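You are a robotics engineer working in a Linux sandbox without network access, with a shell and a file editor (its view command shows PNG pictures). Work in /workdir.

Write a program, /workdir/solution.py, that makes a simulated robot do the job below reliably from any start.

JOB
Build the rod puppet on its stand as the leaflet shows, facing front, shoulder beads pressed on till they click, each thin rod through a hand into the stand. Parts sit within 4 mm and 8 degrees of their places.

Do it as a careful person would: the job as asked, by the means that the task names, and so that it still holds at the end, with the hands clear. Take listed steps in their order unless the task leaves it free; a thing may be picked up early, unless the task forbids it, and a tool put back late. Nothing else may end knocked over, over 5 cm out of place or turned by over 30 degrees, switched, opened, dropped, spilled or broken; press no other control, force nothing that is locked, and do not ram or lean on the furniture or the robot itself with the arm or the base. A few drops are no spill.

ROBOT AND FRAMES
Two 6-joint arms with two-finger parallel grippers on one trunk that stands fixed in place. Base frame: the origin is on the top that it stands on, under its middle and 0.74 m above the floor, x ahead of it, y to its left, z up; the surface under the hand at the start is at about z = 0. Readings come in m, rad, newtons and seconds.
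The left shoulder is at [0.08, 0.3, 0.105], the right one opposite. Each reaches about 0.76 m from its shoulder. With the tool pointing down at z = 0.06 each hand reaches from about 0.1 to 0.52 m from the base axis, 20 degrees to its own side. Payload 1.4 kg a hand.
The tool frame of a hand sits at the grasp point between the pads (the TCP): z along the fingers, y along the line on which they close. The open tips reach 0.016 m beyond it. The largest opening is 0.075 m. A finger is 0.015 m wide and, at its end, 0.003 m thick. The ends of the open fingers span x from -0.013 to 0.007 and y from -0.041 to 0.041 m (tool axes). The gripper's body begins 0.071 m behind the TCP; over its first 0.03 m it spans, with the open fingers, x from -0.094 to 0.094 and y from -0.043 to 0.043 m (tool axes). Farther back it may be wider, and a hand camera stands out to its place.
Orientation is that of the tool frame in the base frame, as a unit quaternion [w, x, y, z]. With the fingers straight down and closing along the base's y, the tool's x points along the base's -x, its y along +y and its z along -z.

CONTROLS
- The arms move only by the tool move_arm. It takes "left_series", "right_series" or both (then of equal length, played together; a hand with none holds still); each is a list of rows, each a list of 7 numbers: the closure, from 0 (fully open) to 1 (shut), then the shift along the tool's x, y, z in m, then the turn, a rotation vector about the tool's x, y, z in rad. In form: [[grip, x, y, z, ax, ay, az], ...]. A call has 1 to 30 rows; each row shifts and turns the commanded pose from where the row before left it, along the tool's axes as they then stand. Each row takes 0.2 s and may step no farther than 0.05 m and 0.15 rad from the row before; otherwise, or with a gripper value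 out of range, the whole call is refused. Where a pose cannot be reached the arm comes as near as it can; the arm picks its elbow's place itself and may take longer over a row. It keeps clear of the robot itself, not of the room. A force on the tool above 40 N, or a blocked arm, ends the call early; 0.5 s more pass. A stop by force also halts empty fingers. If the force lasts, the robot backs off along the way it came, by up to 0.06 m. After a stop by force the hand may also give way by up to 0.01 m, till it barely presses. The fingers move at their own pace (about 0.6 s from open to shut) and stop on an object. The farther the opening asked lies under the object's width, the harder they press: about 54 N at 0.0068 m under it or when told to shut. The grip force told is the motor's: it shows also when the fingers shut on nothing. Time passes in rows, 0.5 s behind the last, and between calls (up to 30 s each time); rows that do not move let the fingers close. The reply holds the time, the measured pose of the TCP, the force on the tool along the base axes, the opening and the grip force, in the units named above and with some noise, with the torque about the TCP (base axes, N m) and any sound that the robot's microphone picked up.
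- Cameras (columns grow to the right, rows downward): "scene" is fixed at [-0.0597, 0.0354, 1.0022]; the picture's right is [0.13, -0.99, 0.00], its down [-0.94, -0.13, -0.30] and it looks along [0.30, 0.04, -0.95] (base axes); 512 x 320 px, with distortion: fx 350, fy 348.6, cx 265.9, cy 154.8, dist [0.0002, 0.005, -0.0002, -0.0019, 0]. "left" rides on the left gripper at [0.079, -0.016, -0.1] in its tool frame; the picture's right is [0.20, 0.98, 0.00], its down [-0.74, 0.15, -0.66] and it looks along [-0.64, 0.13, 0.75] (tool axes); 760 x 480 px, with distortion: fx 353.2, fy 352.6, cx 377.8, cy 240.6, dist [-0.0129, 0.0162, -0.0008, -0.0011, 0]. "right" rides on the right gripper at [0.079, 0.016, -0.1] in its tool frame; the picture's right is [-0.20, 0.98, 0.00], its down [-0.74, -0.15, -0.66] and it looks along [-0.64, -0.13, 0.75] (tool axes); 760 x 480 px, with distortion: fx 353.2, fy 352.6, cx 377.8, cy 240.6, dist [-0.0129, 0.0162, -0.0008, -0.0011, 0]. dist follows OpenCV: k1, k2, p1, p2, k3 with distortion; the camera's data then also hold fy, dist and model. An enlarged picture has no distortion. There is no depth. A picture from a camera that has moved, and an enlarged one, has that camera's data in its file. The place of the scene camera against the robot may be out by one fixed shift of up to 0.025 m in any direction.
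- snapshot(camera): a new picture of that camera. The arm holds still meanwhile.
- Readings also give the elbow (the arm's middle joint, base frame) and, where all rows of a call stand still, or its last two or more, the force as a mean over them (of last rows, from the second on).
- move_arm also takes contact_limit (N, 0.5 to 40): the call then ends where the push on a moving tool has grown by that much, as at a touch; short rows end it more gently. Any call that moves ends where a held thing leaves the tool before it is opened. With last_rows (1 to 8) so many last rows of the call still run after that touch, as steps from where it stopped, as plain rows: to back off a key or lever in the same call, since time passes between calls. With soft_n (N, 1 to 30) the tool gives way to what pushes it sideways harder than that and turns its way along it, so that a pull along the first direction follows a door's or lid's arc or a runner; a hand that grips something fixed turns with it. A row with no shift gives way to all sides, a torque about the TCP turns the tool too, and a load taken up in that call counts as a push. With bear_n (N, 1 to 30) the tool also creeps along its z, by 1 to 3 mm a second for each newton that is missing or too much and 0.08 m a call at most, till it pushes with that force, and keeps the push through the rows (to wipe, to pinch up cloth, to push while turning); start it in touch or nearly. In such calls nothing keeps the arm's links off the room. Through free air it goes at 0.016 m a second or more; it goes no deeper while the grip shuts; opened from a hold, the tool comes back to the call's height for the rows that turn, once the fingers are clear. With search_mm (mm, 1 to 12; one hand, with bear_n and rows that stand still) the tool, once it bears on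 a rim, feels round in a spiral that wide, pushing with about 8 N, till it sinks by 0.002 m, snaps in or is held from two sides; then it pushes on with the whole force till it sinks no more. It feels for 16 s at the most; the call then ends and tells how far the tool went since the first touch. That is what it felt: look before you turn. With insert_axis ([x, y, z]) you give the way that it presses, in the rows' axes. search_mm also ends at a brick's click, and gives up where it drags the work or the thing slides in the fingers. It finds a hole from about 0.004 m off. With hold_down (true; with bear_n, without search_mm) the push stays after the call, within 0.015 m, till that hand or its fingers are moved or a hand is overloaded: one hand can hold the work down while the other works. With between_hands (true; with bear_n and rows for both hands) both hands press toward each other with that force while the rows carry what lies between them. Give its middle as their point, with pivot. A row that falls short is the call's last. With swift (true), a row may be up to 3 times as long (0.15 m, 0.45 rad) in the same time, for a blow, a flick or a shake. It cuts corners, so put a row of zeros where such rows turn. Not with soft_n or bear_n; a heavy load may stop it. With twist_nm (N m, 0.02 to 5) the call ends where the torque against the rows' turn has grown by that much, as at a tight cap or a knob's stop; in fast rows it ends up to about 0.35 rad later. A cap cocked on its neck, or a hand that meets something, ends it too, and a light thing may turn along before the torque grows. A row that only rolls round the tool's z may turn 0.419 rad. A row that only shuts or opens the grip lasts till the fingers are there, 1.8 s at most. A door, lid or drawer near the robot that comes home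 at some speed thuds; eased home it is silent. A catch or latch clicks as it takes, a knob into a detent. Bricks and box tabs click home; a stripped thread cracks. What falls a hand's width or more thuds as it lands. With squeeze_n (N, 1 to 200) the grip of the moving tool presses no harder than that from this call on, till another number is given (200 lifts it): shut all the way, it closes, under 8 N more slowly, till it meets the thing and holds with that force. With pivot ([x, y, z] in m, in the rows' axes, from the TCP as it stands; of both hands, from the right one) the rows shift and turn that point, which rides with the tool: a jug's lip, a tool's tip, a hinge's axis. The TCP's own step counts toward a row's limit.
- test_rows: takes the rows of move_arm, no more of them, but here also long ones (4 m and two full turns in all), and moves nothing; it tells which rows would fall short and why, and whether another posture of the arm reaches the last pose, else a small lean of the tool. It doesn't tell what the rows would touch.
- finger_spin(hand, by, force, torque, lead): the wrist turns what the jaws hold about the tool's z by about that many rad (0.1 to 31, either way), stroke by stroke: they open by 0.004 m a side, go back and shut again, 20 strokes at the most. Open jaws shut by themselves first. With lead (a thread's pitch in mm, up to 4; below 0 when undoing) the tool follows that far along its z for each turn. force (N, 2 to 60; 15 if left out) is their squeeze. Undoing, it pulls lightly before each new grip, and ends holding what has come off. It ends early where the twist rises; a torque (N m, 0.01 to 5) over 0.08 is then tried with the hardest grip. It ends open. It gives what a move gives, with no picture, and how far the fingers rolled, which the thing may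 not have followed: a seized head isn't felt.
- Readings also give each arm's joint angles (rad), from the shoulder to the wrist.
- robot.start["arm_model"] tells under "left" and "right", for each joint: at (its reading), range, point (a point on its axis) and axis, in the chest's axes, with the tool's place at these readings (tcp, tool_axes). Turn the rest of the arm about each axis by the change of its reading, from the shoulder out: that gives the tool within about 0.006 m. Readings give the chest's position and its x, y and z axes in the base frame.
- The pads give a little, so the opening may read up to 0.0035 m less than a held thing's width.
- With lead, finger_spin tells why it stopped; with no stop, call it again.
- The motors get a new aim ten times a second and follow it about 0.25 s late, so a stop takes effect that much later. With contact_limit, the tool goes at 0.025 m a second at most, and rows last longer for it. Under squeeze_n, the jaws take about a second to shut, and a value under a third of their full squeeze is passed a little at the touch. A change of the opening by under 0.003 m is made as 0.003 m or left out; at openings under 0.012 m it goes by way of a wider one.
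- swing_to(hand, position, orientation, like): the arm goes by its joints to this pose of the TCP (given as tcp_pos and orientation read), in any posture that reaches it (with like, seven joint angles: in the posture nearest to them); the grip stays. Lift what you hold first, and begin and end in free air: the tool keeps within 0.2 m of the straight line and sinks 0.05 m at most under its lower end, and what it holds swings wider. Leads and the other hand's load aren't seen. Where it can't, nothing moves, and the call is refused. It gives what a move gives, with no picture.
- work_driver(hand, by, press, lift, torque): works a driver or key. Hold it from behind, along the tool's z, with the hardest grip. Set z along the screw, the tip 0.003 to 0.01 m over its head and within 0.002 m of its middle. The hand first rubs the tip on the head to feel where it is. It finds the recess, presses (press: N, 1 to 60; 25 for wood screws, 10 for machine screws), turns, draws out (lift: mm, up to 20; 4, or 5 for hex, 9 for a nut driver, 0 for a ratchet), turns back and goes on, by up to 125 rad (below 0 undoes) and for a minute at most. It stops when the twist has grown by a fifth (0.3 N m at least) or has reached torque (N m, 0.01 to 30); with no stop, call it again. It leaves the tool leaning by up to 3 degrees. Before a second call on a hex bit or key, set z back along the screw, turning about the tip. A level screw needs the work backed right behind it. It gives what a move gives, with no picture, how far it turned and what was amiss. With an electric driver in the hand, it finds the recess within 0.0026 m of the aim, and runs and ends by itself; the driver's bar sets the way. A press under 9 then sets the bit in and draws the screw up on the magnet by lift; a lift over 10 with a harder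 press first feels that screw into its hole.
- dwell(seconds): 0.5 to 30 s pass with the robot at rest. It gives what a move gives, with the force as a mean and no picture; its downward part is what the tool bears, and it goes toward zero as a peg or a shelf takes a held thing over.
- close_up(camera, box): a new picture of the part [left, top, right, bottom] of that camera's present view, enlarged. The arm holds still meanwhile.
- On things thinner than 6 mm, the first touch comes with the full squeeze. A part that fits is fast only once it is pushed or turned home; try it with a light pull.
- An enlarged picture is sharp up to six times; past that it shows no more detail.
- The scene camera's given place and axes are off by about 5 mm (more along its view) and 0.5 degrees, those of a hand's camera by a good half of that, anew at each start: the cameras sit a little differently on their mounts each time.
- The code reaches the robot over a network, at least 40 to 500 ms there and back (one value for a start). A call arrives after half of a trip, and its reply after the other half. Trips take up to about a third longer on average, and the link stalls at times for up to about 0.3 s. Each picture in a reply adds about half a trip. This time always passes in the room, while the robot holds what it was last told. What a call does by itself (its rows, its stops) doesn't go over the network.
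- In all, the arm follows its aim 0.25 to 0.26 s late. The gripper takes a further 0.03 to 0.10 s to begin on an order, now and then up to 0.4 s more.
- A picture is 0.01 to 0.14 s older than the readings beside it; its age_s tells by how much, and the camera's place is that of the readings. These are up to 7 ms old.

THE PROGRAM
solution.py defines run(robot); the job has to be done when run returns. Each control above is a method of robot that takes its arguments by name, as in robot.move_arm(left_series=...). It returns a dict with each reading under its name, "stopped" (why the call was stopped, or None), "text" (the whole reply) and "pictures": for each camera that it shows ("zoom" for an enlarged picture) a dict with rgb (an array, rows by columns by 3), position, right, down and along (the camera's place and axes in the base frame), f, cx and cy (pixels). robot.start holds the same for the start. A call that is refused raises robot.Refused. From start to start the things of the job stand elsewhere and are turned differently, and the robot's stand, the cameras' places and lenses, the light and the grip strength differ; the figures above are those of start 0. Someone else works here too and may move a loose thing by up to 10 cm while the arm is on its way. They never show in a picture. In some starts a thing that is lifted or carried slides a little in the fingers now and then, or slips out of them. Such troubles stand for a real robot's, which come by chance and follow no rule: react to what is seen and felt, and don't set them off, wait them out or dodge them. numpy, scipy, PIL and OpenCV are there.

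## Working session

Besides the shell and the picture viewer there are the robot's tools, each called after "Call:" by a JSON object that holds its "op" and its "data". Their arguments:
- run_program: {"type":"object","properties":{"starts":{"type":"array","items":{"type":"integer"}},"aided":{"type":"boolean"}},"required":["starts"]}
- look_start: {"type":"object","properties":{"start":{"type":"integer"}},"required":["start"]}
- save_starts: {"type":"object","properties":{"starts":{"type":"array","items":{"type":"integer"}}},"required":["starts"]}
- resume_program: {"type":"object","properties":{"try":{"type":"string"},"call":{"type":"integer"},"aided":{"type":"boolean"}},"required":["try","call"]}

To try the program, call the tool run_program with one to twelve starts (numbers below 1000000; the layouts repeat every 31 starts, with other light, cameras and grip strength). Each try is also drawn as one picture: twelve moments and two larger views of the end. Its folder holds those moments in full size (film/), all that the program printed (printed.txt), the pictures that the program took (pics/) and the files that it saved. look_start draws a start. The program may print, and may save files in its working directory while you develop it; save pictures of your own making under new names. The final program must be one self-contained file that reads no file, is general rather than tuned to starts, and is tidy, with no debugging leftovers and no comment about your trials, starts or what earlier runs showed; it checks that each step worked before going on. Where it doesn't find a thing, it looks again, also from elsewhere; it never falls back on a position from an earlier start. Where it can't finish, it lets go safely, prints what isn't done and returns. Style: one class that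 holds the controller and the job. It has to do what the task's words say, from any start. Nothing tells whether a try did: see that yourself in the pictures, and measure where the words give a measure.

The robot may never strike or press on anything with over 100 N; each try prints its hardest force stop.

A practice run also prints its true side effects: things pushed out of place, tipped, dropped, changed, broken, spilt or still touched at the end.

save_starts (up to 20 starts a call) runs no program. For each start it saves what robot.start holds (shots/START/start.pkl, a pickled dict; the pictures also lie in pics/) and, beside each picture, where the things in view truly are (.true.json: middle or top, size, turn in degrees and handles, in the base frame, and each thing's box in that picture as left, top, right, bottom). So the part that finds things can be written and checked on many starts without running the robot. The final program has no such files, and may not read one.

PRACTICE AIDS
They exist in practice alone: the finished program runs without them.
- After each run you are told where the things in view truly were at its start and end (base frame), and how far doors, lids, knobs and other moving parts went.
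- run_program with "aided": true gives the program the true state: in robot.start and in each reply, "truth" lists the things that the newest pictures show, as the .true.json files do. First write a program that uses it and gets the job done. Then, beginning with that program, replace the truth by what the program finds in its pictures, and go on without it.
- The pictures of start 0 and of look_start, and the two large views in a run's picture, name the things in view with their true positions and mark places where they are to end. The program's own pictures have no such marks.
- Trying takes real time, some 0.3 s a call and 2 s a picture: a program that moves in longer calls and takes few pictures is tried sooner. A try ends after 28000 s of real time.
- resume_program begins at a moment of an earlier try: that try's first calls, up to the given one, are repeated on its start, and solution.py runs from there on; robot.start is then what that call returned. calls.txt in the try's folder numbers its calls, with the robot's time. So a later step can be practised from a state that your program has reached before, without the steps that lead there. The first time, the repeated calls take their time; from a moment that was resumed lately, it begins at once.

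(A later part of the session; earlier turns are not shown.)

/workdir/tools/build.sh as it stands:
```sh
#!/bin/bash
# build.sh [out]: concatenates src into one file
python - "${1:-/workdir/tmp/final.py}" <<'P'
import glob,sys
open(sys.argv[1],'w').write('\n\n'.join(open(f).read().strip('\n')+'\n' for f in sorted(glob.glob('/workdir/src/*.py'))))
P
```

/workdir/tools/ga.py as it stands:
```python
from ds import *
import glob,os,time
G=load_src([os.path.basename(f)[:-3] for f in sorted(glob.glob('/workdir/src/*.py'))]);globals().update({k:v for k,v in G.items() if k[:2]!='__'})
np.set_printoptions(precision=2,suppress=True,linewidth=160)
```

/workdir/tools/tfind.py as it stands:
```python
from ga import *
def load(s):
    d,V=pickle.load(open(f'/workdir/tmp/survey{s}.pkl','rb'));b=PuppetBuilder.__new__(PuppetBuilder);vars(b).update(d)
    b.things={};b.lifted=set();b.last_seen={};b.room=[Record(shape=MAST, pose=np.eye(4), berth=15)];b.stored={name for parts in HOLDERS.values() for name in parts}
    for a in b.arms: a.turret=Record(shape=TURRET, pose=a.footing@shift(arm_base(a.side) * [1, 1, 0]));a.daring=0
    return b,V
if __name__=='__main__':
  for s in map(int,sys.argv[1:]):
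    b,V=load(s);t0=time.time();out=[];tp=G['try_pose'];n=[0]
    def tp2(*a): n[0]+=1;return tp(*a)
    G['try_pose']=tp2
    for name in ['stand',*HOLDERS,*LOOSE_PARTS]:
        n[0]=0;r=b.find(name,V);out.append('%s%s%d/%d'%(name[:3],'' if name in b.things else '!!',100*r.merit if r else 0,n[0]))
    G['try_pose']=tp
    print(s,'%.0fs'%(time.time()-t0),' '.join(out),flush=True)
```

```bash
cd /workdir; sed -n 830,1100p src/k_job.py
```

```text
        views = self.observe(spots, 55, wanted, [self.other(arm)], swept)
        self.line_up(name, views)
        known = parent.pose
        try:
            parent.doubt = doubt_of(0.3, 0.1) if name == "stand" else doubt_of((1, 1, 0.4), (0.7, 0.7, 3), shift(mouth))
            self.fit_held(arm, views, 3, [parent])
            seen = parent.pose @ shift(mouth)
        finally:
            parent.pose = known
        if parent.support < 0.2:
            raise Setback(f"the {name} is not seen")
        frame = pose(seen[:3, :3], apply(known, mouth))
        thing.pose, pads = frame @ invert(seen) @ thing.pose, apply(invert(arm.grip), PAD)
        error = apply(thing.pose, pads) - apply(arm.tool, PAD)
        arm.grip = invert(shift(error) @ arm.tool) @ thing.pose
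        self.correct(arm, error)
        return frame

    def engage(self, arm, name, mouth, yaw, depth):
        """Brings the held thing's foot a little way into, or onto, the named thing's mouth. Gives the frame there."""
        misses = 0
        for _ in range(12):
            frame = turned_to(self.measure(arm, name, mouth, depth, 0.62 * 0.8 ** misses), yaw)
            foot = apply(invert(frame), arm.held.pose[:3, 3])
            if foot[2] < -3.7 and length(foot[:2]) < 1.5:
                return frame
            if not 2 < foot[2] < 12 or length(foot[:2]) > 5:
                if foot[2] < 2:
                    self.glide(arm, shift((6 - foot[2]) * UP) @ arm.tool)
                self.carry(arm, frame, 8)
                continue
            frame = frame @ shift(0.7 * spiral(misses - 1))
            for _ in range(4):
                foot = self.carry(arm, frame, 3, 2.5)
                if length(foot[:2]) < 0.7 and foot[2] < 6:
                    break
            if self.enter(arm, frame, foot[2]):
                return frame
            misses += 1
            self.carry(arm, frame, 7, learning=0)
        raise Setback(f"the {arm.held.kind} does not go onto the {name}")

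    def enter(self, arm, frame, height):
        """Lowers the held thing in short steps, which press only lightly. Tells whether it got past the mouth."""
        stalls = 0
        while height > -3.7 and stalls < 2:
            before, height = height, self.carry(arm, frame, min(height - 3.5, -2), 2, 0)[2]
            stalls += before - height < 1.2
        return height <= -3.7

    def lower(self, arm, frame, depth):
        """Slides the held thing down a frame's axis, trying other slants where it sticks. Gives the depth reached."""
        reached, slant, stalls = apply(invert(frame), arm.held.pose[:3, 3])[2], np.eye(4), 0
        while reached > 1 - depth and stalls < 3 + abs(depth) // 15:
            before, aim = reached, max(reached - 14, -depth - 2)
            reached = aim + self.carry(arm, frame @ shift(aim * UP) @ slant, 0, 5, 0)[2]
            if before - reached > 0.3 * (before - aim):
                continue
            if reached < 3.5 - depth:
                break
            stalls += 1
            slant = pose(rotation(0.02 * spiral(stalls - 1)))
            self.carry(arm, frame @ shift((reached + 3) * UP) @ slant, 0, 5, 0)
        return -reached

    def press(self, arm, frame, depth):
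        """Presses the held bead down, harder and harder, until it clicks. Tells whether it did.

        The push slants a little towards the main rod, so that the puppet does not lean away from it."""
        inward = unit((self.things["stand"].pose - frame)[:3, 3] * [1, 1, 0])
        home = joints_for(arm, shift(inward) @ frame @ shift(-depth * UP) @ invert(arm.grip))
        if joint_room(home) < -0.02:
            raise NoWay(f"the {arm.side} arm does not reach that far")
        lean = (0.1 * inward - UP) @ point_slopes(arm, home, arm.grip[:3, 3])[:3] / STIFFNESS
        self.clicked, start = False, home + joint_lags(arm, home)[0]
        with contextlib.suppress(Setback):
            for force in range(4, 37, 4):
                self.play(arm, np.linspace(arm.command, start + force * lean, 3)[1:], slack=1)
                if self.clicked or length(apply(invert(frame), arm.held.pose[:3, 3])[:2]) > 5 + 0.35 * force:
                    break
        with contextlib.suppress(Setback):
            self.play(arm, np.linspace(arm.command, start, 6)[1:])
        return self.clicked

    def thread(self, arm, name, yaw):
        """Passes the held thin rod through the puppet's hand, and leads both to just above the hole in the stand."""
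        step = STEPS[name]
        ring = HAND_RING * [1, np.sign(step.seat[1]), 1]
        self.lower(arm, self.engage(arm, step.above, ring, yaw, entry_height(name)), 18)
        foot = apply(invert(self.measure(arm, step.above, ring, entry_height(name), 1.5)), arm.held.pose[:3, 3])
        if foot[2] > -8 or length(foot[:2]) > 6:
            raise Setback(f"the {name} has not gone through the hand")
        self.lower(arm, turned_to(self.seat_of(name), yaw), -step.depth - 11)
        self.note_heading(step.above, yaw_of(self.seat_of(step.above)))

    def mount(self, arm, name):
        """Puts the held part in its place on the puppet."""
        step = STEPS[name]
        self.look_at_load(arm)
        stroke = self.fitting_strokes(arm, name, present_grips(arm), 3)
        options = [Record(cost=cost, yaw=yaw, drop=drop) for cost, yaw, drop in zip(stroke.costs, stroke.yaws, stroke.drops)]
        best = self.cheapest(options, f"the {name} cannot be fitted as it is held")
        yaw, drop = best.yaw, best.drop
        above = turned_to(self.seat_of(name), yaw) @ shift((entry_height(name) + HOVER) * UP)
        self.travel(arm, joints_for(arm, above @ invert(arm.grip)))
        self.check_grip(arm)
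        if step.kind == "thin rod":
            self.thread(arm, name, yaw)
        mouth = step.seat + step.depth * UP
        for _ in range(3):
            frame = self.engage(arm, step.parent, mouth, yaw, step.depth)
            if self.press(arm, frame, step.depth) if step.kind == "bead" else self.lower(arm, frame, step.depth - drop) > 8:
                break
        else:
            raise Setback(f"the {name} does not go home")
        self.note_heading(name, yaw_of(arm.held.pose))
        self.built.append(name)
        self.let_go(arm, step.depth - drop + HOVER)

    def check_seat(self, name):
        """Sees how a fitted part sits, and notes that: its heading, and whether it leans or has stuck on its way."""
        step, thing = STEPS[name], self.things[name]
        thing.pose = seat = turned_to(self.seat_of(name), yaw_of(thing.pose))
        slim = step.kind == "thin rod"
        point, reach = apply(seat, 110 * UP) if slim else middle_of(thing), max(0.6 * height_of(step.kind), 55)
        for wanted in (0.8, 0.4, 0.2):
            views = self.observe([(part, point, 0.8 * reach) for part in (thing, self.things[step.above])], reach, wanted, self.arms)
            for view in views:
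                align(view, [self.things[n] for n in ("stand", *self.built)], self.around())
            self.line_up(step.above, views)
            best = None
            for height in np.arange(0, step.depth + 4, 6):
                trial = self.try_fitted(name, views, seat @ shift(height * UP), doubt_of((0.7, 0.7, 2), (1 + slim, 1 + slim, 10)))
                trial.merit -= 0.08 * (height > 0)
                best = trial if not best or trial.merit > best.merit else best
                if best.merit > 0.45:
                    break
            height = (best.pose - seat)[2, 3]
            if best.merit > 0.2 and (height < 3 or wanted < 0.8):
                self.note_heading(name, yaw_of(best.pose))
                if slim:
                    thing.pose = pose(swing(UP, apply(best.pose, 115 * UP) - seat[:3, 3]), seat[:3, 3])
                thing.pose = thing.pose @ shift(height * (height >= 3 and step.kind != "bead") * UP)
                return
        raise Missing(thing, "does not sit in its place")

    def turn(self, plan, height=0):
        """Leads a part along its plan's path, this high above it, then down onto its seat, and lets go."""
        arm, turn = plan.arm, plan.turn
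        self.pick(plan)
        path = shift(apply(arm.held.pose - plan.start, apply(plan.grip.tool, PAD))) @ turn.path
        for frame in [*path, path[-1]]:
            self.carry(arm, frame, height + 0.5, 5)
        if height > 2:
            self.lower(arm, path[-1] @ shift(height * UP), height)
        if turn.name in self.built:
            self.note_heading(turn.name, turn.heading)
        self.let_go(arm, approach_height(arm.held.kind) + height)

    def settle(self, name):
        """Turns, rights and lowers a fitted part until it sits as it should. Tells whether that was needed."""
        thing = self.things[name]
        for attempt in range(6):
            self.check_seat(name)
            off = invert(self.seat_of(name)) @ thing.pose
            turned = 0 if thing.kind in ROUND else abs(yaw_of(off)) / (0.2 if name in POSTS else 0.06)
            if max(turned, length(off[:2, 2]) / 0.032) < 1 + 0.2 * attempt and off[2, 3] < 3 + attempt:
                return attempt > 0
            self.park_both()
            self.turn(self.plan_turn(name), off[2, 3])
        raise Setback(f"the {name} does not sit as it should")

    def fetch(self, name):
        """Takes a part up or, if no arm could then fit it, does something that makes this easier."""
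        self.park_both()
        self.take_stock()
        if name in self.built:
            return
        plan = self.plan(name)
        if plan.turn:
            return self.turn(plan)
        self.pick(plan)
        self.stored.discard(name)
        self.lifted.add(name)
        self.lift(plan.arm)
        if plan.spot is not None:
            self.set_down(plan.arm, plan.spot)

    def add_part(self, name):
        """Does whatever a part still needs in order to sit in its place."""
        for _ in range(6):
            if name in self.built:
                return self.settle(name)
            if not any(arm.held for arm in self.arms):
                self.fetch(name)
            for arm in self.arms:
                arm.attempts += 1
                if arm.held and arm.attempts % 4:
                    self.mount(arm, name)
                elif arm.held:
                    arm.shunned.append(arm.joints)
                    self.put_back(arm)
        raise Setback(f"no arm gets hold of the {name} in a way that suits")

    def recover(self, setback):
        """Gets the hands clear after a setback. A loose part stays in the hand that holds it."""
        if isinstance(setback, Missing):
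            self.forget(setback.thing)
        for arm in self.arms:
            with contextlib.suppress(Setback):
                if any(arm.held is self.things.get(name, False) for name in [*self.built, *self.stored]):
                    arm.held = None
                if not arm.held and arm.closure == 1:
                    self.open_to(arm, opening_for(arm, arm.width))
                if joint_room(arm.joints) < -0.3:
                    self.regain(arm, arm.rest)
                self.withdraw(arm)

    def persist(self, action, *arguments):
        """Takes up an action again after each setback, a few times."""
        for _ in range(11):
            try:
                return action(*arguments)
            except Setback as setback:
                self.recover(setback)
        return action(*arguments)

    def look_around(self):
        views = self.survey()
        self.lay_out_room(views)
        self.seek([*HOLDERS, *LOOSE_PARTS], views)
        self.face_torso(views)

    def build(self):
        for name in STEPS:
            for arm in self.arms:
                arm.daring = 0
            if name in ("collar", "first thin rod"):
                self.persist(self.settle, "torso")
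            if name not in self.built:
                self.persist(self.add_part, name)
        for _ in range(3):
            if not any([self.persist(self.add_part, name) for name in ("first thin rod", "second thin rod", "head", "crown")]):
                break

    def clear_hands(self):
        """Puts back whatever a hand still holds, and takes both hands away from the work."""
        for arm in self.arms:
            if arm.held:
                self.put_back(arm)
        self.park_both()

    def run(self):
        try:
            self.look_around()
            self.build()
        except Exception as trouble:
            print(f"Not finished: {trouble}. Not fitted:", ", ".join(n for n in STEPS if n not in self.built) or "nothing")
            self.recover(trouble)
        with contextlib.suppress(Setback):
            self.persist(self.clear_hands)


def run(robot):
    PuppetBuilder(robot).run()
```

```bash
cd /workdir/tools; export OPENBLAS_NUM_THREADS=1; (timeout 550 python tfind.py 0 1 2 3 4 5 > ../tmp/p1.txt 2>&1 &) ; timeout 550 python tfind.py 6 7 8 9 10 13 > ../tmp/p2.txt 2>&1; sleep 5; cat ../tmp/p1.txt ../tmp/p2.txt | cut -c1-260; python undef.py
```

```text
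0 14s sta55/1 rod67/1 arm68/1 ski61/1 tor47/1 hea59/1 cro45/1 sas32/2 col68/1 fir34/2 sec25/4
1 12s sta53/1 rod67/1 arm72/1 ski58/1 tor58/1 hea63/1 cro50/1 sas32/4 col64/1 fir!!20/4 sec!!20/4
2 12s sta56/3 rod66/1 arm57/1 ski55/1 tor58/1 hea55/1 cro45/1 sas30/4 col65/1 fir58/1 sec!!6/4
3 14s sta56/1 rod71/1 arm71/1 ski52/1 tor42/1 hea56/1 cro50/1 sas35/1 col60/1 fir25/4 sec!!19/4
4 14s sta58/1 rod68/1 arm72/1 ski68/1 tor58/1 hea56/1 cro51/1 sas29/2 col65/1 fir23/4 sec!!21/4
5 14s sta55/1 rod66/1 arm69/1 ski57/1 tor56/1 hea56/1 cro44/1 sas25/4 col54/1 fir48/1 sec44/1
6 14s sta59/1 rod69/1 arm64/1 ski54/1 tor51/1 hea58/1 cro36/1 sas34/1 col71/1 fir36/1 sec22/4
7 14s sta59/1 rod66/1 arm66/1 ski52/1 tor49/1 hea59/1 cro35/1 sas26/1 col58/1 fir30/4 sec28/4
8 13s sta56/1 rod72/1 arm66/1 ski57/1 tor52/1 hea47/1 cro48/1 sas31/1 col54/1 fir28/4 sec28/4
9 14s sta58/1 rod67/1 arm73/1 ski52/1 tor53/1 hea60/1 cro40/1 sas25/4 col59/1 fir57/2 sec57/3
10 13s sta58/1 rod63/1 arm73/1 ski49/1 tor65/1 hea56/1 cro48/1 sas39/1 col68/1 fir50/1 sec60/1
13 13s sta58/1 rod65/1 arm64/1 ski57/1 tor48/1 hea73/1 cro49/1 sas26/1 col58/1 fir36/1 sec26/4
self attrs unknown set() lines 2393 longest 150
```

```bash
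cd /workdir; cat src/e_finding.py; cat src/b_parts.py; cat tools/ed.py; cat tools/build.sh
```

```text
# ---------------------------------------------------------------- finding things on the table

TABLE_MIDDLE, TABLE_REACH = np.array([250, 0]), np.array([480, 740])


def level_map(views, grid, colour, height):
    """How much the views agree that a colour, and not the table's, lies at this height over each place of the grid."""
    points = np.dstack([grid, np.full(grid.shape[:2], height)]).astype(np.float32)
    total, count = np.zeros(grid.shape[:2]), np.full(grid.shape[:2], 0.2)
    for view in views:
        pixels = project(view, points)
        shown = inside(view, pixels)
        if shown.any():
            window = ndimage.find_objects(shown.astype(int))[0]
            shown = shown[window] * sample(view.unhidden, pixels[window] / 8 - 0.44)
            cells = tone_cells(tones(view, pixels[window]))
            total[window] += shown * LIKENESS[colour, cells] * (1 - 0.8 * LIKENESS[TABLE, cells])
            count[window] += shown
    return (total / count).astype(np.float32)


def likely_poses(kind, rest, views, cell=3):
    """Poses at which the colours seen from above suit a thing that rests in the given way; the best come first."""
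    form = SHAPES[kind]
    grid = TABLE_MIDDLE + np.stack(np.meshgrid(*(np.arange(-r, r, cell) for r in TABLE_REACH), indexing="ij"), -1)
    half = int((length(apply(rest, form.middle)[:2]) + form.radius + 20) / cell)
    eye = 1e4 * UP
    lines = unit(np.c_[np.indices((2 * half + 1,) * 2).reshape(2, -1).T * cell - half * cell, np.zeros((2 * half + 1) ** 2)] - eye)
    depth, colours, _ = (a.reshape(2 * half + 1, -1) for a in hit_things([thing_at(kind, rest)], eye, lines))
    layers = []
    for colour in set(colours.ravel()) - {NOTHING, BORE}:
        patch = (colours == colour).astype(np.float32)
        if patch.sum() > 0.05 * (colours != NOTHING).sum():
            ring = cv2.dilate(patch, cv2.getStructuringElement(cv2.MORPH_ELLIPSE, (11, 11))) - patch
            layers.append((level_map(views, grid, WHITE if colour == BATIK else colour, eye[2] - np.median(depth[patch > 0])),
                           patch / patch.sum() - 0.7 * ring / ring.sum()))
    yaws = np.arange(0, 360, 360 if kind in ROUND and is_upright(rest) else 5)
    best, turn = np.full(grid.shape[:2], -np.inf), np.zeros(grid.shape[:2])
    for yaw in yaws:
        spin = cv2.getRotationMatrix2D((half, half), float(yaw), 1)
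        score = sum(cv2.filter2D(level, -1, cv2.warpAffine(kernel, spin, kernel.shape)) for level, kernel in layers)
        best, turn = np.maximum(score, best), np.where(score > best, np.radians(yaw), turn)
    rivals = 0 if is_upright(rest) else ndimage.maximum_filter(best, 2 * half)
    peaks = np.argwhere((best == ndimage.maximum_filter(best, 7)) & (best > np.maximum(0.7 * rivals, 0.05)))
    peaks = sorted(map(tuple, peaks), key=lambda peak: -best[peak])
    return [upright(*grid[peak], turn[peak]) @ rest for peak in peaks]


@functools.cache
def ways_of_lying(kind):
    """The poses in which a thing may come to rest on its side; the steadiest come first."""
    points = line_points(SHAPES[kind], np.array([500.0, 0, 0]), 2)[0]
    planes, middle = ConvexHull(points).equations, points.mean(0)
    heights = -planes @ [*middle, 1]
    faces = np.array([planes[k] for k in np.argsort(heights)
                      if abs(planes[k, 2]) < 0.57 and (planes @ [*(middle + heights[k] * planes[k, :3]), 1]).max() < 0.1])
    downs = np.c_[length(faces[:, :2]), faces[:, 2]] if kind in ROUND else faces[:, :3]
    rests = [pose(swing(face[:3], -UP), -face[3] * UP) for k, face in enumerate(faces) if (downs[:k] @ downs[k] < 0.9).all()]
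    return [shift(apply(rest, SHAPES[kind].middle) * [-1, -1, 0]) @ rest for rest in rests[:4]]


def ways_of_resting(name, fallen):
    """The poses in which the named thing may rest on the table. Parts that come in a holder cannot stand."""
    return [np.eye(4)] * (name not in HOLDER_OF) + (ways_of_lying(STEPS[name].kind) if fallen else [])


def scale_at(view, point):
    """How many pixels a view gives to a mm at a point; none where it does not show the point."""
    pixel = project(view, point)
    return inside(view, pixel, 12) * sample(view.unhidden, pixel[None, None] / 8)[0, 0] * view.f / length(point - view.pose[:3, 3])


def best_views(views, point, count):
    """The views that show a point largest."""
    return [view for view in sorted(views, key=lambda view: -scale_at(view, point))[:count] if scale_at(view, point) > 0]


def sliding_doubt(thing, slide, turn):
    """The doubt of a thing that rests on the table."""
    tip = 0.05 if is_upright(thing.pose) else min(4, 100 / thing.shape.radius)
    return doubt_of((slide, slide, 0.2 + tip / 5), (tip, tip, turn), pose(thing.pose[:3, :3].T, thing.shape.middle))


def contents(holder, names):
    """The named parts, where their holder bears them."""
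    return {name: thing_at(STEPS[name].kind, holder.pose @ shift(at), doubt_of(1, 2))
            for name, at in HOLDERS.get(holder.kind, {}).items() if name in names}


def try_pose(kind, frame, views, things, inside_it=()):
    """The thing fitted near a pose on the table, turned whichever way suits the views best, with its merit."""
    middle, lying, trials = apply(frame, SHAPES[kind].middle), not is_upright(frame), []
    views, pivot = best_views(views, middle, 5), shift(middle if lying else frame[:3, 3])
    turns = 2 if lying else 1 if kind in ROUND else 8 if kind in ("head", *POSTS) else 2
    for yaw in np.arange(turns) * 2 * np.pi / turns:
        thing = thing_at(kind, pivot @ upright(0, 0, yaw) @ invert(pivot) @ frame)
        prior = thing.pose, sliding_doubt(thing, 12 if kind in HOLDERS else 3, 15 if turns == 8 else 5)
        thing.doubt = prior[1]
        trials.append((search(thing, views, things, rounds=5), thing, prior))
    trials = sorted(trials, key=lambda trial: -trial[0])[:2]
    for _, thing, prior in trials:
        thing.doubt = prior[1] / 4
        search(thing, views, things)
        refine([thing], views, things, [prior])
        parts = list(contents(thing, inside_it).values())
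        fit(parts, views, [thing, *things])
        thing.merit = np.mean([t.support for t in [thing, *parts]]) * colour_match(thing, views, things + parts)
        thing.merit *= min(thing.shown / 60, 1)
    return max((thing for _, thing, _ in trials), key=lambda thing: thing.merit)


def chest_mark(torso, views, things):
    """Above zero where the views show the gold V on the side taken for the torso's front, below zero otherwise."""
    total = 0.0
    for view in views:
        eye = view.pose[:3, 3]
        facing = unit(eye - middle_of(torso)) @ torso.pose[:3, 0]
        points = apply(torso.pose, list(itertools.product([13.5 * np.sign(facing)], range(-8, 9, 2), range(18, 43, 2))))
        pixels = project(view, points)
        shown = inside(view, pixels) & (hit_things([torso, *things, *view.robot], eye, unit(points - eye))[2] == 0)
        if abs(facing) > 0.35 and shown.mean() > 0.7 and view.f > 0.7 * length(eye - points[0]):
            redness = tones(view, pixels[None, shown])[0, :, 0]
            total += facing * np.clip((np.ptp(np.percentile(redness, [15, 92])) - 0.35) / 0.15, -1, 1)
    return total
# ---------------------------------------------------------------- the things of the job

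# Each colour's shades: redness, blueness and brightness (see tones), then their deviations.
SHADES = {
    TABLE: [(0.01, 0.00, -0.07, 0.05, 0.05, 0.24)],
    WOOD: [(-0.16, -0.03, 0.53, 0.04, 0.04, 0.20), (-0.19, -0.12, 0.54, 0.05, 0.15, 0.20),
           (-0.09, -0.16, -0.02, 0.05, 0.10, 0.25), (-0.08, -0.32, -0.1, 0.05, 0.08, 0.25)],
    GOLD: [(0.08, -0.74, -0.19, 0.05, 0.08, 0.22), (-0.02, -0.59, 0.03, 0.05, 0.09, 0.19),
           (-0.10, -0.51, 0.34, 0.04, 0.07, 0.20), (-0.16, -0.33, 0.65, 0.06, 0.11, 0.24)],
    RED: [(0.66, -0.09, -0.99, 0.10, 0.12, 0.28), (0.50, 0.10, -0.57, 0.11, 0.10, 0.22),
          (0.30, 0.25, 0.01, 0.11, 0.05, 0.22)],
    GREEN: [(-0.49, -0.21, -0.80, 0.11, 0.07, 0.19), (-0.71, -0.05, -0.05, 0.09, 0.09, 0.30)],
    BLUE: [(-0.23, 0.42, -0.74, 0.09, 0.11, 0.29), (-0.47, 0.58, -0.37, 0.07, 0.06, 0.38)],
    WHITE: [(-0.20, 0.08, 0.18, 0.05, 0.05, 0.28), (-0.26, 0.16, 0.69, 0.04, 0.05, 0.22)],
    BLACK: [(-0.09, 0.11, -1.08, 0.10, 0.09, 0.28)],
    BROWN: [(0.06, -0.08, -0.63, 0.04, 0.05, 0.24), (-0.03, 0.03, -0.27, 0.05, 0.06, 0.19),
            (0.12, -0.15, -1.15, 0.07, 0.10, 0.25)],
    BATIK: [(0.15, -0.22, -0.93, 0.04, 0.07, 0.18), (0.05, -0.08, -0.75, 0.06, 0.07, 0.18),
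            (-0.21, 0.12, 0.12, 0.05, 0.05, 0.21), (-0.08, 0.02, -0.27, 0.04, 0.05, 0.18),
            (-0.27, 0.16, 0.75, 0.04, 0.03, 0.15), (0.08, -0.17, -0.3, 0.04, 0.04, 0.14)],
    GREY: [(-0.29, 0.25, -0.15, 0.06, 0.08, 0.40), (-0.15, 0.10, -0.7, 0.07, 0.09, 0.30)],
    BORE: [(-0.12, 0.06, -1.20, 0.11, 0.30, 0.48), (-0.86, -0.18, -0.95, 0.06, 0.08, 0.35),
           (0.12, -0.05, -1.6, 0.08, 0.12, 0.30)],
}

# Each thing's origin is at the foot of its axis; z is up and x is its front.
STAND_TOP = 26
SOCKET_FLOOR = 6
HAND_HOLES = {"red arm": (45.3, -40.5, STAND_TOP), "blue arm": (45.3, 40.5, STAND_TOP)}
ROD_HOLES = {"main rod": (-5, -75, SOCKET_FLOOR), "first thin rod": (-5, 0, SOCKET_FLOOR),
             "second thin rod": (-5, 70, SOCKET_FLOOR)}
POSTS = {arm: (-12, 40 * side, 72) for arm, side in (("red arm", -1), ("blue arm", 1))}
SHOULDERS = {arm: (0, 29 * side, 32) for arm, side in (("red arm", -1), ("blue arm", 1))}
HAND_RING = np.array([45.6, 10.1, -36.4])
PIN = [(3.0, 0, WOOD), (3.0, 19.7, WOOD), (2.0, 21.2, WOOD), (0, 21.5)]
SLEEVE = [(3.3, 0, GOLD), (7.7, 0, GOLD), (7.8, 11.6, GOLD), (6.8, 13.2, GOLD), (3.3, 13.2, BORE), (3.3, 0)]
BEAD = [(0, 0, RED), (5.5, 0, RED), (7.0, 2.1, RED), (7.2, 10.7, RED), (6.4, 11.9, GOLD), (3.2, 15, GOLD), (0, 15)]
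TORSO = (lathe([(6.3, 0, GREEN), (11, 0, GREEN), (11, 50, GREEN), (6.3, 50, BORE), (6.3, 0)])
         + [c for side in (-1, 1) for c in
            lathe([(12.0, 0, GREEN), (11.9, 9.8, GREEN), (14.4, 30.1, GREEN), (14.3, 42.8, GREEN), (10.5, 49.9)], (0, 3.8 * side, 0))
            + disc(4, (0, 10.4 * side, 49.8), GREEN) + [c for x in (-5, 5) for c in disc(3.6, (x, 8.7 * side, 49.8), GREEN)]
            + limb((0, 16 * side, 26.9), (0, 26 * side, 27.1), 5.0, 5.5, [(0, GREEN)])
            + lathe([(0, 21, GOLD), (4.6, 22.7, GOLD), (7.8, 28, GOLD), (7.7, 32, GOLD), (3.0, 32)], (0, 29 * side, 0))])


def puppet_arm(side, cuff):
    shoulder, elbow, hand = (0, 14.0 * side, 2.9), (-2.5, 17.1 * side, -36.0), HAND_RING * [1, side, 1] - 9.5 * UP
    return shape(lathe(SLEEVE)
                 + limb((0, 7 * side, 8.3), shoulder, 4.2, 5.7, [(0, WHITE)]) + ball(shoulder, 5.8, WHITE)
                 + limb(shoulder, elbow, 5.2, 4.0, [(0, WHITE), (13.9, cuff), (23.7, WHITE)]) + ball(elbow, 4.6, WHITE)
                 + limb(elbow, (40, 10.9 * side, -41.9), 4.4, 3.0, [(0, WHITE), (21.0, cuff), (37.5, WHITE)])
                 + lathe([(3.6, 0, WHITE), (5.9, 0, WHITE), (6.8, 1.6, WHITE), (6.8, 7.5, WHITE), (5.5, 9.8, WHITE),
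                          (3.6, 9.4, WHITE), (3.6, 0)], hand)
                 + ball((52.8, 10.0 * side, -41.4), 4.3, WHITE))


SHAPES = {
    "stand": shape(
        disc(6.3, (0, 0, STAND_TOP), BORE) + [c for at in HAND_HOLES.values() for c in disc(3.0, at, BORE)],
        [box((-45, 68), (-70, 70), (0, STAND_TOP), BROWN),
         box((-11.5, 11.5), (70, 92), (0, 3), GREY), box((-11.5, 11.5), (-92, -70), (0, 3), GREY)]),
    "leaflet": shape([], [block([(x, y, z) for x, z in ((0, 0), (-186, 266), (-194, 266), (-194, 0)) for y in (-210, 210)], NOTHING)]),
    "rod holder": shape([c for at, radius in zip(ROD_HOLES.values(), (6.3, 3, 3)) for c in disc(radius, at + 20 * UP, BORE)],
                        [box((-35, 35), (-110, 110), (0, 26), WOOD)]),
    "arm holder": shape(
        [c for x, y, z in POSTS.values() for c in lathe([(7.5, 15, WOOD), (7.5, z, WOOD), (2.4, z, WOOD), (2.4, 84, WOOD), (0, 84)], (x, y, 0))],
        [box((-30, 30), (-85, 85), (0, 15.1), WOOD)]),
    "main rod": shape(lathe([(0, 0, WOOD), (4.5, 0, WOOD), (6, 2.7, WOOD), (6, 187.3, WOOD), (4.5, 190, WOOD), (0, 190)])),
    "thin rod": shape(lathe([(0, 0, WOOD), (1.5, 0, WOOD), (2.5, 2, WOOD), (2.5, 110, BROWN), (6.0, 112.5, BROWN), (6.0, 124.2, BROWN),
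                             (3.1, 128, BROWN), (0, 128)])),
    "skirt": shape(lathe([(6.3, 0, WOOD), (28.4, 0, BATIK), (23.3, 39, BATIK), (17.6, 78, WOOD), (6.3, 78, BORE), (6.3, 0)])),
    "sash": shape(lathe([(7.3, 0, RED), (18.0, 0, RED), (19.7, 1.6, RED), (19.9, 2.7, GOLD), (20, 4.3, RED),
                         (20, 9.7, GOLD), (19.9, 11.3, RED), (19.7, 12.4, RED), (18.0, 14, RED),
                         (7.3, 14, BORE), (6.4, 13, BORE), (6.4, 1, BORE), (7.3, 0)])),
    "torso": shape(TORSO + [c for at in SHOULDERS.values() for c in lathe(PIN, at)]),
    "beaded torso": shape(TORSO + [c for at in SHOULDERS.values() for c in lathe(SLEEVE, at) + lathe(BEAD, at + 13.5 * UP)]),
    "red arm": puppet_arm(-1, RED),
    "blue arm": puppet_arm(1, BLUE),
    "bead": shape(lathe(BEAD)),
    "collar": shape(lathe([(6.3, 0, BLUE), (17.2, 0, BLUE), (17.0, 9.0, GOLD), (9.3, 12, GOLD), (6.3, 12, BORE), (6.3, 0)])),
    "head": shape(
        lathe([(0, 0, WHITE), (11.9, 0, WHITE), (10.7, 14.0, WHITE), (11, 20)])
        + lathe([(9.2, 14, WHITE), (14.3, 20, WHITE), (16.5, 28, WHITE), (17.0, 38, WHITE), (15.2, 51)], (3.3, 0, 0))
        + [c for side in (-1, 1) for c in
           lathe([(16.4, 47.7, GOLD), (19.4, 54, GOLD), (19.1, 58.9, GOLD), (0, 60.0)], (2.4 * side, 0, 0))]
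        + lathe([(5.0, 59, WOOD), (5.0, 69.2, WOOD), (3.7, 72, WOOD), (0, 72)])
        + lathe([(7.1, 17, BLACK), (14.0, 24, BLACK), (17.7, 34, BLACK), (16.9, 44, BLACK), (15.7, 51)], (-7.6, 0, 0))
        + limb((17.8, 0, 42), (26.2, 0, 31.4), 1.9, 2.5, [(0, WHITE)]) + ball((26.6, 0, 31.0), 2.6, WHITE)
        + limb((-23.0, 0, 32.0), (-30.2, 0, 44.5), 6.5, 4.8, [(0, BLACK)]) + ball((-30.2, 0, 44.7), 4.7, BLACK)
        + limb((-29.6, 0, 44.6), (-24.8, 0, 53.4), 4.5, 2.6, [(0, BLACK)])
        + [c for side in (-1, 1) for c in
           lathe([(0, 25.3, GOLD), (5.7, 31, GOLD), (6.9, 38, GOLD), (6.0, 45, GOLD), (0, 49.0)], (-3.3, 15.2 * side, 0))]),
    "crown": shape(lathe([(0, 0, GOLD), (18.1, 0, GOLD), (18.6, 12.2, GOLD), (15.5, 16.0, RED),
                          (16.2, 22.1, RED), (14.6, 24.5, GOLD), (8.9, 32.1, GOLD), (4.1, 36.0, GOLD), (5.7, 38.0, GOLD), (2.0, 42, GOLD), (0, 42)])),
}
ROUND = {"main rod", "thin rod", "skirt", "sash", "bead", "collar", "crown"}

# The walls, and the back of the table with its tins, as seen from the stand, which is screwed to the table.
SURROUNDINGS = [box((-500, -395), (-1500, 700), (0, 1500), NOTHING), box((-500, 1000), (595, 700), (0, 1500), NOTHING),
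                box((-400, -240), (260, 600), (0, 56), NOTHING)]
LEAFLET_FOOT = (-187, -3, 0)
WORK_LOW, WORK_HIGH = np.array([-320, -580]), np.array([400, 580])


def seated(kind, parent, seat, depth, above=None):
    return Record(kind=kind, parent=parent, seat=np.array(seat, float), depth=depth, above=above or parent)


# The parts in the leaflet's order: what each goes on, where it sits on that, how deep it slides to get there,
# and which part it then lies just above.
STEPS = {
    "main rod": seated("main rod", "stand", (0, 0, SOCKET_FLOOR), 20),
    "skirt": seated("skirt", "main rod", (0, 0, 20), 170, "stand"),
    "sash": seated("sash", "main rod", (0, 0, 98), 92, "skirt"),
    "torso": seated("torso", "main rod", (0, 0, 112), 78, "sash"),
    "red arm": seated("red arm", "torso", SHOULDERS["red arm"], 21.5),
    "blue arm": seated("blue arm", "torso", SHOULDERS["blue arm"], 21.5),
    "first bead": seated("bead", "torso", SHOULDERS["red arm"] + 13.5 * UP, 8, "red arm"),
    "second bead": seated("bead", "torso", SHOULDERS["blue arm"] + 13.5 * UP, 8, "blue arm"),
    "collar": seated("collar", "main rod", (0, 0, 162), 28, "torso"),
    "head": seated("head", "main rod", (0, 0, 174), 16, "collar"),
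    "crown": seated("crown", "head", (0, 0, 60), 12),
    "first thin rod": seated("thin rod", "stand", HAND_HOLES["red arm"] - 20 * UP, 20, "red arm"),
    "second thin rod": seated("thin rod", "stand", HAND_HOLES["blue arm"] - 20 * UP, 20, "blue arm"),
}
HOLDERS = {"rod holder": ROD_HOLES, "arm holder": POSTS}
HOLDER_OF = {name: holder for holder, parts in HOLDERS.items() for name in parts}


def thing_at(kind, frame, doubt=None):
    return Record(kind=kind, shape=SHAPES[kind], pose=frame, doubt=doubt, support=0.0, shown=0)
def sub(f,a,b):
    f='/workdir/src/'+f+'.py';s=open(f).read();assert a in s,a;open(f,'w').write(s.replace(a,b,1))
def redef(f,text):
    "replace the def (method or function) of the same name by the text"
    import re
    f='/workdir/src/'+f+'.py';s=open(f).read();text=text.strip('\n')+'\n'
    ind,name=re.search(r'^( *)def (\w+)\(',text,re.M).groups()
    m=re.search(r'^%sdef %s\(.*\n(?:\n*%s +\S.*\n)*'%(ind,name,ind),s,re.M);assert m,name
    open(f,'w').write(s[:m.start()]+text+s[m.end():])
#!/bin/bash
# build.sh [out]: concatenates src into one file
python - "${1:-/workdir/tmp/final.py}" <<'P'
import glob,sys
open(sys.argv[1],'w').write('\n\n'.join(open(f).read().strip('\n')+'\n' for f in sorted(glob.glob('/workdir/src/*.py'))))
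P
```

```bash
cd /workdir; cat tools/dev.py; cat src/h_choosing.py
```

```text
"""dev harness: log.txt, fit overlays (ov/), state pickles per step (state_<step>.pkl) for resume (tmp/resume.txt = path of state)"""
import os
os.environ['OPENBLAS_NUM_THREADS']='1'
from dv import overlay
from ga import *
import traceback
from judge import judge
cv2.setNumThreads(1)
S=Record(calls=0,t=0,n=0,reply=None,steps=0,plays=[],truths=[])
def log(*a):
    with open('log.txt','a') as f: print('%4d %4.0f'%(S.calls,S.t),*a,file=f)
def v(x,p=1): return '('+' '.join('%.*f'%(p,a) for a in np.ravel(x))+')'
class Spy:
    def __init__(s,r): s.r=r;s.start=r.start;s.Refused=r.Refused
    def __getattr__(s,n):
        def call(**k):
            try: r=getattr(s.r,n)(**k)
            except s.Refused as e: log('REFUSED',n,str(e)[:200]);raise
            S.calls+=1;S.t=r.get('t',S.t)
            if 'left_opening' in r: S.reply=r
            if r.get('truth'): S.truths.append((S.calls,n,r['truth']))
            if r.get('stopped'): log('STOPPED',r['stopped'])
            for l in r['text'].split('\n'):
                if any(w in l.lower() for w in('heard','short','clear of')): log('TEXT',l[:200])
            return r
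        return call
def wrap(name,before=None,after=None):
    f=getattr(PuppetBuilder,name,None)
    if not f: return
    def g(b,*a,**k):
        if before: before(b,*a,**k)
        try: r=f(b,*a,**k)
        except Setback as e:
            if not hasattr(e,'seen'): e.seen=1;log('SETBACK',name,type(e).__name__,e)
            raise
        if after: after(r,b,*a,**k)
        return r
    setattr(PuppetBuilder,name,g)
def force(arm): return v(S.reply[arm.side+'_contact_force'],0)
def ov(b,tag,things,views):
    os.makedirs('ov',exist_ok=True);ims=[]
    for w in views:
        im=(255*(w.rgb/255)**.8).astype(np.uint8)
        for t,c in zip(things[::-1],((0,255,255),(255,0,255),(0,255,0))):
            for p in project(w,visible_edges(t,w,[o for o in b.around()+w.robot if o is not t]).points): cv2.circle(im,(int(p[0]*16),int(p[1]*16)),16,c,-1,cv2.LINE_AA,4)
        ims.append(im[:,120:640] if im.shape[1]>700 else im)
    if ims: mont('ov/%04d_%s.jpg'%(S.calls,tag),ims,len(ims))
_fit=G['fit']
def fit2(m,views,things):
    p=[t.pose for t in m];dd=[t.doubt for t in m];_fit(m,views,things)
    if S.steps and m:
        os.makedirs('fits',exist_ok=True)
        V=[Record(**{**vars(w),'order':0,'sighting':0,'rgb':cv2.imencode('.jpg',w.rgb[...,::-1],[cv2.IMWRITE_JPEG_QUALITY,97,cv2.IMWRITE_JPEG_SAMPLING_FACTOR,cv2.IMWRITE_JPEG_SAMPLING_FACTOR_444])[1]}) for w in views]
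        f='fits/%04d_%s.pkl'%(S.calls,m[-1].kind.replace(' ',''))
        if not os.path.exists(f): pickle.dump((m,V,things,list(zip(p,dd))),open(f,'wb'))
        log('  fit',''.join(w.camera[0] for w in views),*['%s s%d/%d d%s r%s'%(t.kind,100*t.support,t.shown,v(t.pose[:3,3]-q[:3,3]),v(np.degrees(Rotation.from_matrix(t.pose[:3,:3]@q[:3,:3].T).as_rotvec()))) for t,q in zip(m,p)]);ov(S.b,m[-1].kind.replace(' ',''),m,views)
G['fit']=fit2
def save(b,name):
    S.steps+=1
    r=b.robot;b.robot=None;f='state_%s.pkl'%name.replace(' ','_');pickle.dump((vars(b),S.calls),open(f+'2'*os.path.exists(f),'wb'));b.robot=r;log('=== STEP',name,'cpu %.0f'%time.process_time())
def pl(p,b,n): log('plan',n,p.arm.side,'tilt %d w%d cost %.1f at%s'%(np.degrees(np.arcsin(p.grip.tool[2,0])),p.grip.width,p.cost,v(p.start[:3,3],0)),'spot'+v(p.spot[:2,3],0) if getattr(p,'spot',None) is not None else '','turn %s %.0f'%(p.turn.name,np.degrees(p.turn.heading-yaw_of(b.things[p.turn.name].pose))) if p.turn else '')
wrap('persist',lambda b,f,*a:f.__name__=='g' or save(b,f.__name__[0]+' '+(a or ['end'])[0]));wrap('forget',lambda b,t:log('FORGET',t.kind));wrap('plan',None,pl);wrap('plan_turn',None,pl)
wrap('find',None,lambda r,b,n,*a,**k:log('find',n,n in b.things,r and ('%.2f'%r.merit,v(r.pose[:3,3],0))))
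wrap('explore',None,lambda r,b,V,h:log('explore',len(h),[(w.camera,getattr(w,'located',0)) for w in r]))
wrap('carry',None,lambda r,b,arm,f,h,*a,**k:log('  carry %.1f'%h,v(upright(0,0,yaw_of(f))[:3,:3]@r),'F',force(arm),'op %.1f'%arm.opening))
wrap('pick',None,lambda r,b,p:log('picked op %.1f'%p.arm.opening,'off',v(apply(p.arm.grip@p.grip.tool,PAD)-PAD)))
wrap('measure',None,lambda r,b,arm,par,m,*a:log(' measured',v(arm.held.pose[:3,3]-r[:3,3]),'tilt',v(np.degrees(arm.held.pose[:2,2])),v(np.degrees(r[:2,2]))))
def hm(r,b,n):
    o=invert(b.seat_of(n))@b.things[n].pose
    log('home',n,'top',v(o[:2,2]*115),'h %.1f'%o[2,3],'' if STEPS[n].kind in ROUND else 'yaw %.1f'%np.degrees(yaw_of(o)),'| yaws',*['%.0f'%np.degrees(yaw_of(invert(b.things['stand'].pose)@b.things[k].pose)) for k in('torso','red arm','blue arm','head') if k in b.built],'| true',report(b))
wrap('check_seat',None,hm);wrap('is_in',None,lambda r,*a:log('is_in',r));wrap('press',None,lambda r,*a:log('press',r))
def report(b,full=False):
    if not S.truths: return ''
    return judge(S.truths,full)
_al=G['align']
def al(view,*a):
    p=view.pose;_al(view,*a)
    if length((view.pose-p)[:3,3])>6: log('  align',view.camera,v((view.pose-p)[:3,3]))
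G['align']=al
wrap('let_go',lambda b,*a:log('let go'))
_cm=G['chest_mark']
def cm(*a):
    r=_cm(*a);log('chest %.2f'%r);return r
G['chest_mark']=cm
_play=PuppetBuilder.play
def play2(b,arm,P,*a,**k):
    q0,c0=arm.joints,arm.command
    try: return _play(b,arm,P,*a,**k)
    finally:
        r=S.reply;S.plays.append(dict(call=S.calls,side=arm.side,q0=q0,c0=c0,P=np.array(P),q=arm.joints,F=r[arm.side+'_contact_force'],T=r[arm.side+'_ft_torque'],raw=r[arm.side+'_joint angles'],by=[f.name for f in traceback.extract_stack() if f.filename=='src'],held=arm.held and arm.held.kind,text=r['text'],other=b.other(arm).joints))
PuppetBuilder.play=play2
del run
def run(robot):
    r=Spy(robot)
    try:
        if robot.start.get('t',99)>1:
            w=open('/workdir/tmp/resume.txt').read().split();k=os.getcwd().split('start')[1].split('_')[0]
            d,S.calls=pickle.load(open('/workdir/runs/'+[x for x in w if x.split('/')[0].split('start')[1].split('_')[0]==k][0],'rb'))
            b=S.b=PuppetBuilder.__new__(PuppetBuilder);vars(b).update(d);b.robot=r
            for t in b.things.values(): t.shape=SHAPES[t.kind]
            for a in b.arms: a.daring=getattr(a,"daring",0);a.attempts=0;b.lifted=set()
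            b.take_readings(r.dwell(seconds=0.5))
        else:
            b=S.b=PuppetBuilder(r)
            if not os.path.exists('/workdir/tmp/exp.py'): b.look_around()
        if os.path.exists('/workdir/tmp/exp.py'): exec(open('/workdir/tmp/exp.py').read(),{**globals(),'b':b});return
        b.build();b.clear_hands();r.snapshot(camera='scene');print('done');log('END',report(b,True))
    except Exception as e:
        log('ERROR',[(f.name,f.lineno) for f in traceback.extract_tb(e.__traceback__) if f.filename=="src"],repr(e));print(b.built[-1:],repr(e))
    pickle.dump(S.plays,open('plays.pkl','wb'));pickle.dump(S.truths,open('truths.pkl','wb'))
# ---------------------------------------------------------------- choosing grips and viewpoints

def hold(at, width, closing=(0,), cost=0.0, tilt=60, firm=True):
    """A way to hold a thing: the pads' middle, the width there, and the lines of closing in degrees from its x.

    The hand had better not tilt by more than the given degrees. Only a firm hold will do for lifting."""
    return Record(at=np.array(at, float), width=width, closing=closing, cost=cost, tilt=tilt, firm=firm)


def arm_holds(side):
    return [hold((0, 0, 12.5), 15.5, (-15, 0, 15)), hold((0, 0, 13.5), 15.5, (-30, 30), 0.7),
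            hold(HAND_RING * [1, side, 1] - 2 * UP, 13.5, (75, 90, 105), 2.5, firm=False)]


HOLDS = {
    "main rod": [hold((0, 0, z), 12) for z in (150, 164, 178)],
    "thin rod": [hold((0, 0, 120), 12)],
    "skirt": [hold((0, 0, z), 58 - 0.27 * z, cost=(z - 48) / 30) for z in (48, 58, 68)],
    "sash": [hold((0, 0, 11.5), 39)],
    "torso": [hold((0, 0, 38), 29), hold((0, 0, 45), 64, (90,), 1)]
             + [hold((0, y, 45), 6, range(-60, 61, 15), 1.5) for y in (-29, 29)],
    "red arm": arm_holds(-1),
    "blue arm": arm_holds(1),
    "bead": [hold((0, 0, 13), 14, tilt=35)],
    "collar": [hold((0, 0, 11), 34)],
    "head": [hold((0, 0, 71.5), 10, range(0, 180, 15)), hold((0, 0, 57), 38.5, (0,), 1.5), hold((0, 0, 57), 43, (90,), 1.5)],
    "crown": [hold((0, 0, 11.5), 37)],
}
# How a hand may reach for a hold: its tilt in degrees, and how far it stays back.
STANDING_REACHES = [(tilt, 0) for tilt in range(-72, 37, 6)]
LYING_REACHES = [(tilt, back) for tilt in range(-96, 97, 12) for back in (0, 4.5)]
SPINS = np.array([upright(0, 0, yaw) for yaw in np.radians(np.arange(0, 360, 10))])
HOVER = 18


def height_of(kind):
    return SHAPES[kind].rims[:, 2].max()


def foot_radius(kind):
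    rims = SHAPES[kind].rims
    return rims[np.abs(rims[:, 2]) < 3, 6].max()


def approach_height(kind):
    return max(height_of(kind) - HOLDS[kind][0].at[2] + 30, 40)


def tool_holding(at, closing, tilt):
    """The tool's pose with its pads at a point; a tilt below zero puts the camera under the hand."""
    turn = rotation(UP * np.radians(closing + 90)) @ rotation([0, -np.radians(tilt), 0]) * [1, -1, -1]
    return pose(turn, at) @ shift(-PAD)


def grip_table(rows):
    return np.rec.array(rows, dtype=[("tool", float, (4, 4)), ("width", float), ("cost", float)])


@functools.cache
def grips_of(kind, standing=True, lifting=True, leaning=False):
    """The tool poses, in a thing's frame, with which a hand may hold it; the width and awkwardness of each.

    A hand that leans to one side needs less room beside the robot's body, but tips the thing as it closes."""
    rows, reaches = [], STANDING_REACHES if standing else LYING_REACHES
    for way in [way for way in HOLDS[kind] if way.firm or not lifting]:
        balls = np.concatenate([hand_balls(side, way.width + spare) for side, spare in zip(SIDES, (3, 12))])
        margins = balls[:, 3] + 0.08 * np.maximum(-balls[:, 2], 0)
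        for closing, half, (tilt, back) in itertools.product(way.closing, [0] if kind in ROUND else [0, 180], reaches):
            tool, cost = tool_holding(way.at, closing + half, tilt) @ shift(-back * UP), way.cost + back + (tilt / way.tilt) ** 2
            if (gap_to_shape(SHAPES[kind], apply(tool, balls[:, :3])) - np.where(balls[:, 2] > -60, balls[:, 3], margins)).min() > 0.2:
                rows += [(tool @ pose(rotation([lean, 0, 0]), PAD) @ shift(-PAD), way.width, cost + 30 * abs(lean))
                         for lean in ((0, -0.1, 0.1, -0.2, 0.2) if leaning else [0])]
    return grip_table(rows)


def present_grips(arm):
    """The grip that a hand has on its load and, as it is not known to the millimetre, the same a little higher."""
    return grip_table([(shift(rise * UP) @ invert(arm.grip), arm.width, rise) for rise in (0, 1.5, 3)])


def opening_for(arm, width):
    """How far the fingers stand apart on their way to and from a grip of this width."""
    return np.minimum(width + np.where(width < 8, 12, 16) * (1 - 0.035 * arm.daring), WIDEST)


def stroke_costs(arm, tools, openings, rise, things):
    """How awkward it is to move the tool straight up from each pose and back; infinite where that cannot be done."""
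    joints = np.array([joints_for(arm, shift(height * UP) @ tools) for height in np.linspace(0, rise, 2 + int(rise / 45))])
    room = joint_room(joints).min(0)
    far = length(tools[:, :2, 3] - arm_base(arm.side)[:2])
    costs = np.where(room > 0.07 - 0.004 * arm.daring, 0.25 / np.clip(room, 0.03, 0.5) + (far / 450) ** 2, np.inf)
    for trouble in arm.shunned:
        costs += np.fmax(6 - 16 * np.abs(joints - trouble).max(2).min(0), 0)
    sight = np.linspace(arm.mount[:3, 3], PAD, 8)[1:-2]
    demands = [(postures, (), 0.04, np.inf) for postures in joints] + [(joints[0], sight, 0.04, 4), (joints[0], sight, 0.12, 1.5)]
    for postures, load, flare, price in demands:
        left = np.flatnonzero(np.isfinite(costs))
        for some in np.array_split(left, len(left) // 300 + 1):
            costs[some] += np.where(arm_clearance(arm, postures[some], openings[some], things, 2, load, flare) > 0.7, 0, price)
    return costs


def best_strokes(arm, kind, frames, grips, rise, things):
    """For a thing in each of some poses, held with each grip: the least cost, and its pose spun to give that."""
    spun = np.asarray(frames)[:, None] @ (SPINS if kind in ROUND else SPINS[:1])
    tools = spun[:, :, None] @ grips.tool
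    level, costs = np.abs(tools[..., 2, 1]) < 0.12 + 0.025 * arm.daring, np.full(tools.shape[:3], np.inf)
    costs[level] = stroke_costs(arm, tools[level], (opening_for(arm, grips.width) * level)[level], rise, things)
    return Record(costs=costs.min(1), poses=spun[np.arange(len(spun))[:, None], costs.argmin(1)])


def viewpoints(arm, point, things, steepness, chance, count=5000):
    """Postures, well clear of the things, in which an arm's camera faces a point. The nearest come first."""
    back = chance.normal(size=(count, 3))
    back[:, 2] = steepness * np.abs(back[:, 2])
    along, distance = -unit(back), np.sort(chance.uniform(140, 520, count))
    right = unit(np.cross(along, chance.normal(size=(count, 3))))
    cameras = np.tile(np.eye(4), (count, 1, 1))
    aside = rotation(chance.uniform((-0.36, -0.4, 0), (0, 0.4, 0), (count, 3)))
    cameras[:, :3, :3] = np.stack([right, np.cross(along, right), along], -1) @ aside
    cameras[:, :3, 3] = point - along * distance[:, None]
    joints = joints_for(arm, cameras @ invert(arm.mount))
    joints = joints[joint_room(joints) > 0.12]
    return joints[arm_clearance(arm, joints, WIDEST, things, 46) > 45]


def edge_knowledge(thing, view, things, point, reach):
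    """The inverse covariance of a thing's place, as its edges near a point would give it in a view."""
    edges = visible_edges(thing, view, [other for other in [*things, *view.robot] if other is not thing])
    normals = edges.normals[length(edges.points - point) < reach]
    floor = np.hypot(0.1, 0.4 * length(point - view.pose[:3, 3]) / view.f)
    return np.linalg.inv(np.linalg.inv(normals.T @ normals / 0.6 ** 2 + 1e-4 * np.eye(3)) + floor ** 2 * np.eye(3))


def vagueness(knowledge):
    """How uncertain the places of some things are against each other, in mm; their heights count less."""
    return np.sqrt(np.diag(np.linalg.inv(knowledge + np.eye(3) / 9).sum(0)) @ [1, 1, 0.2])
```

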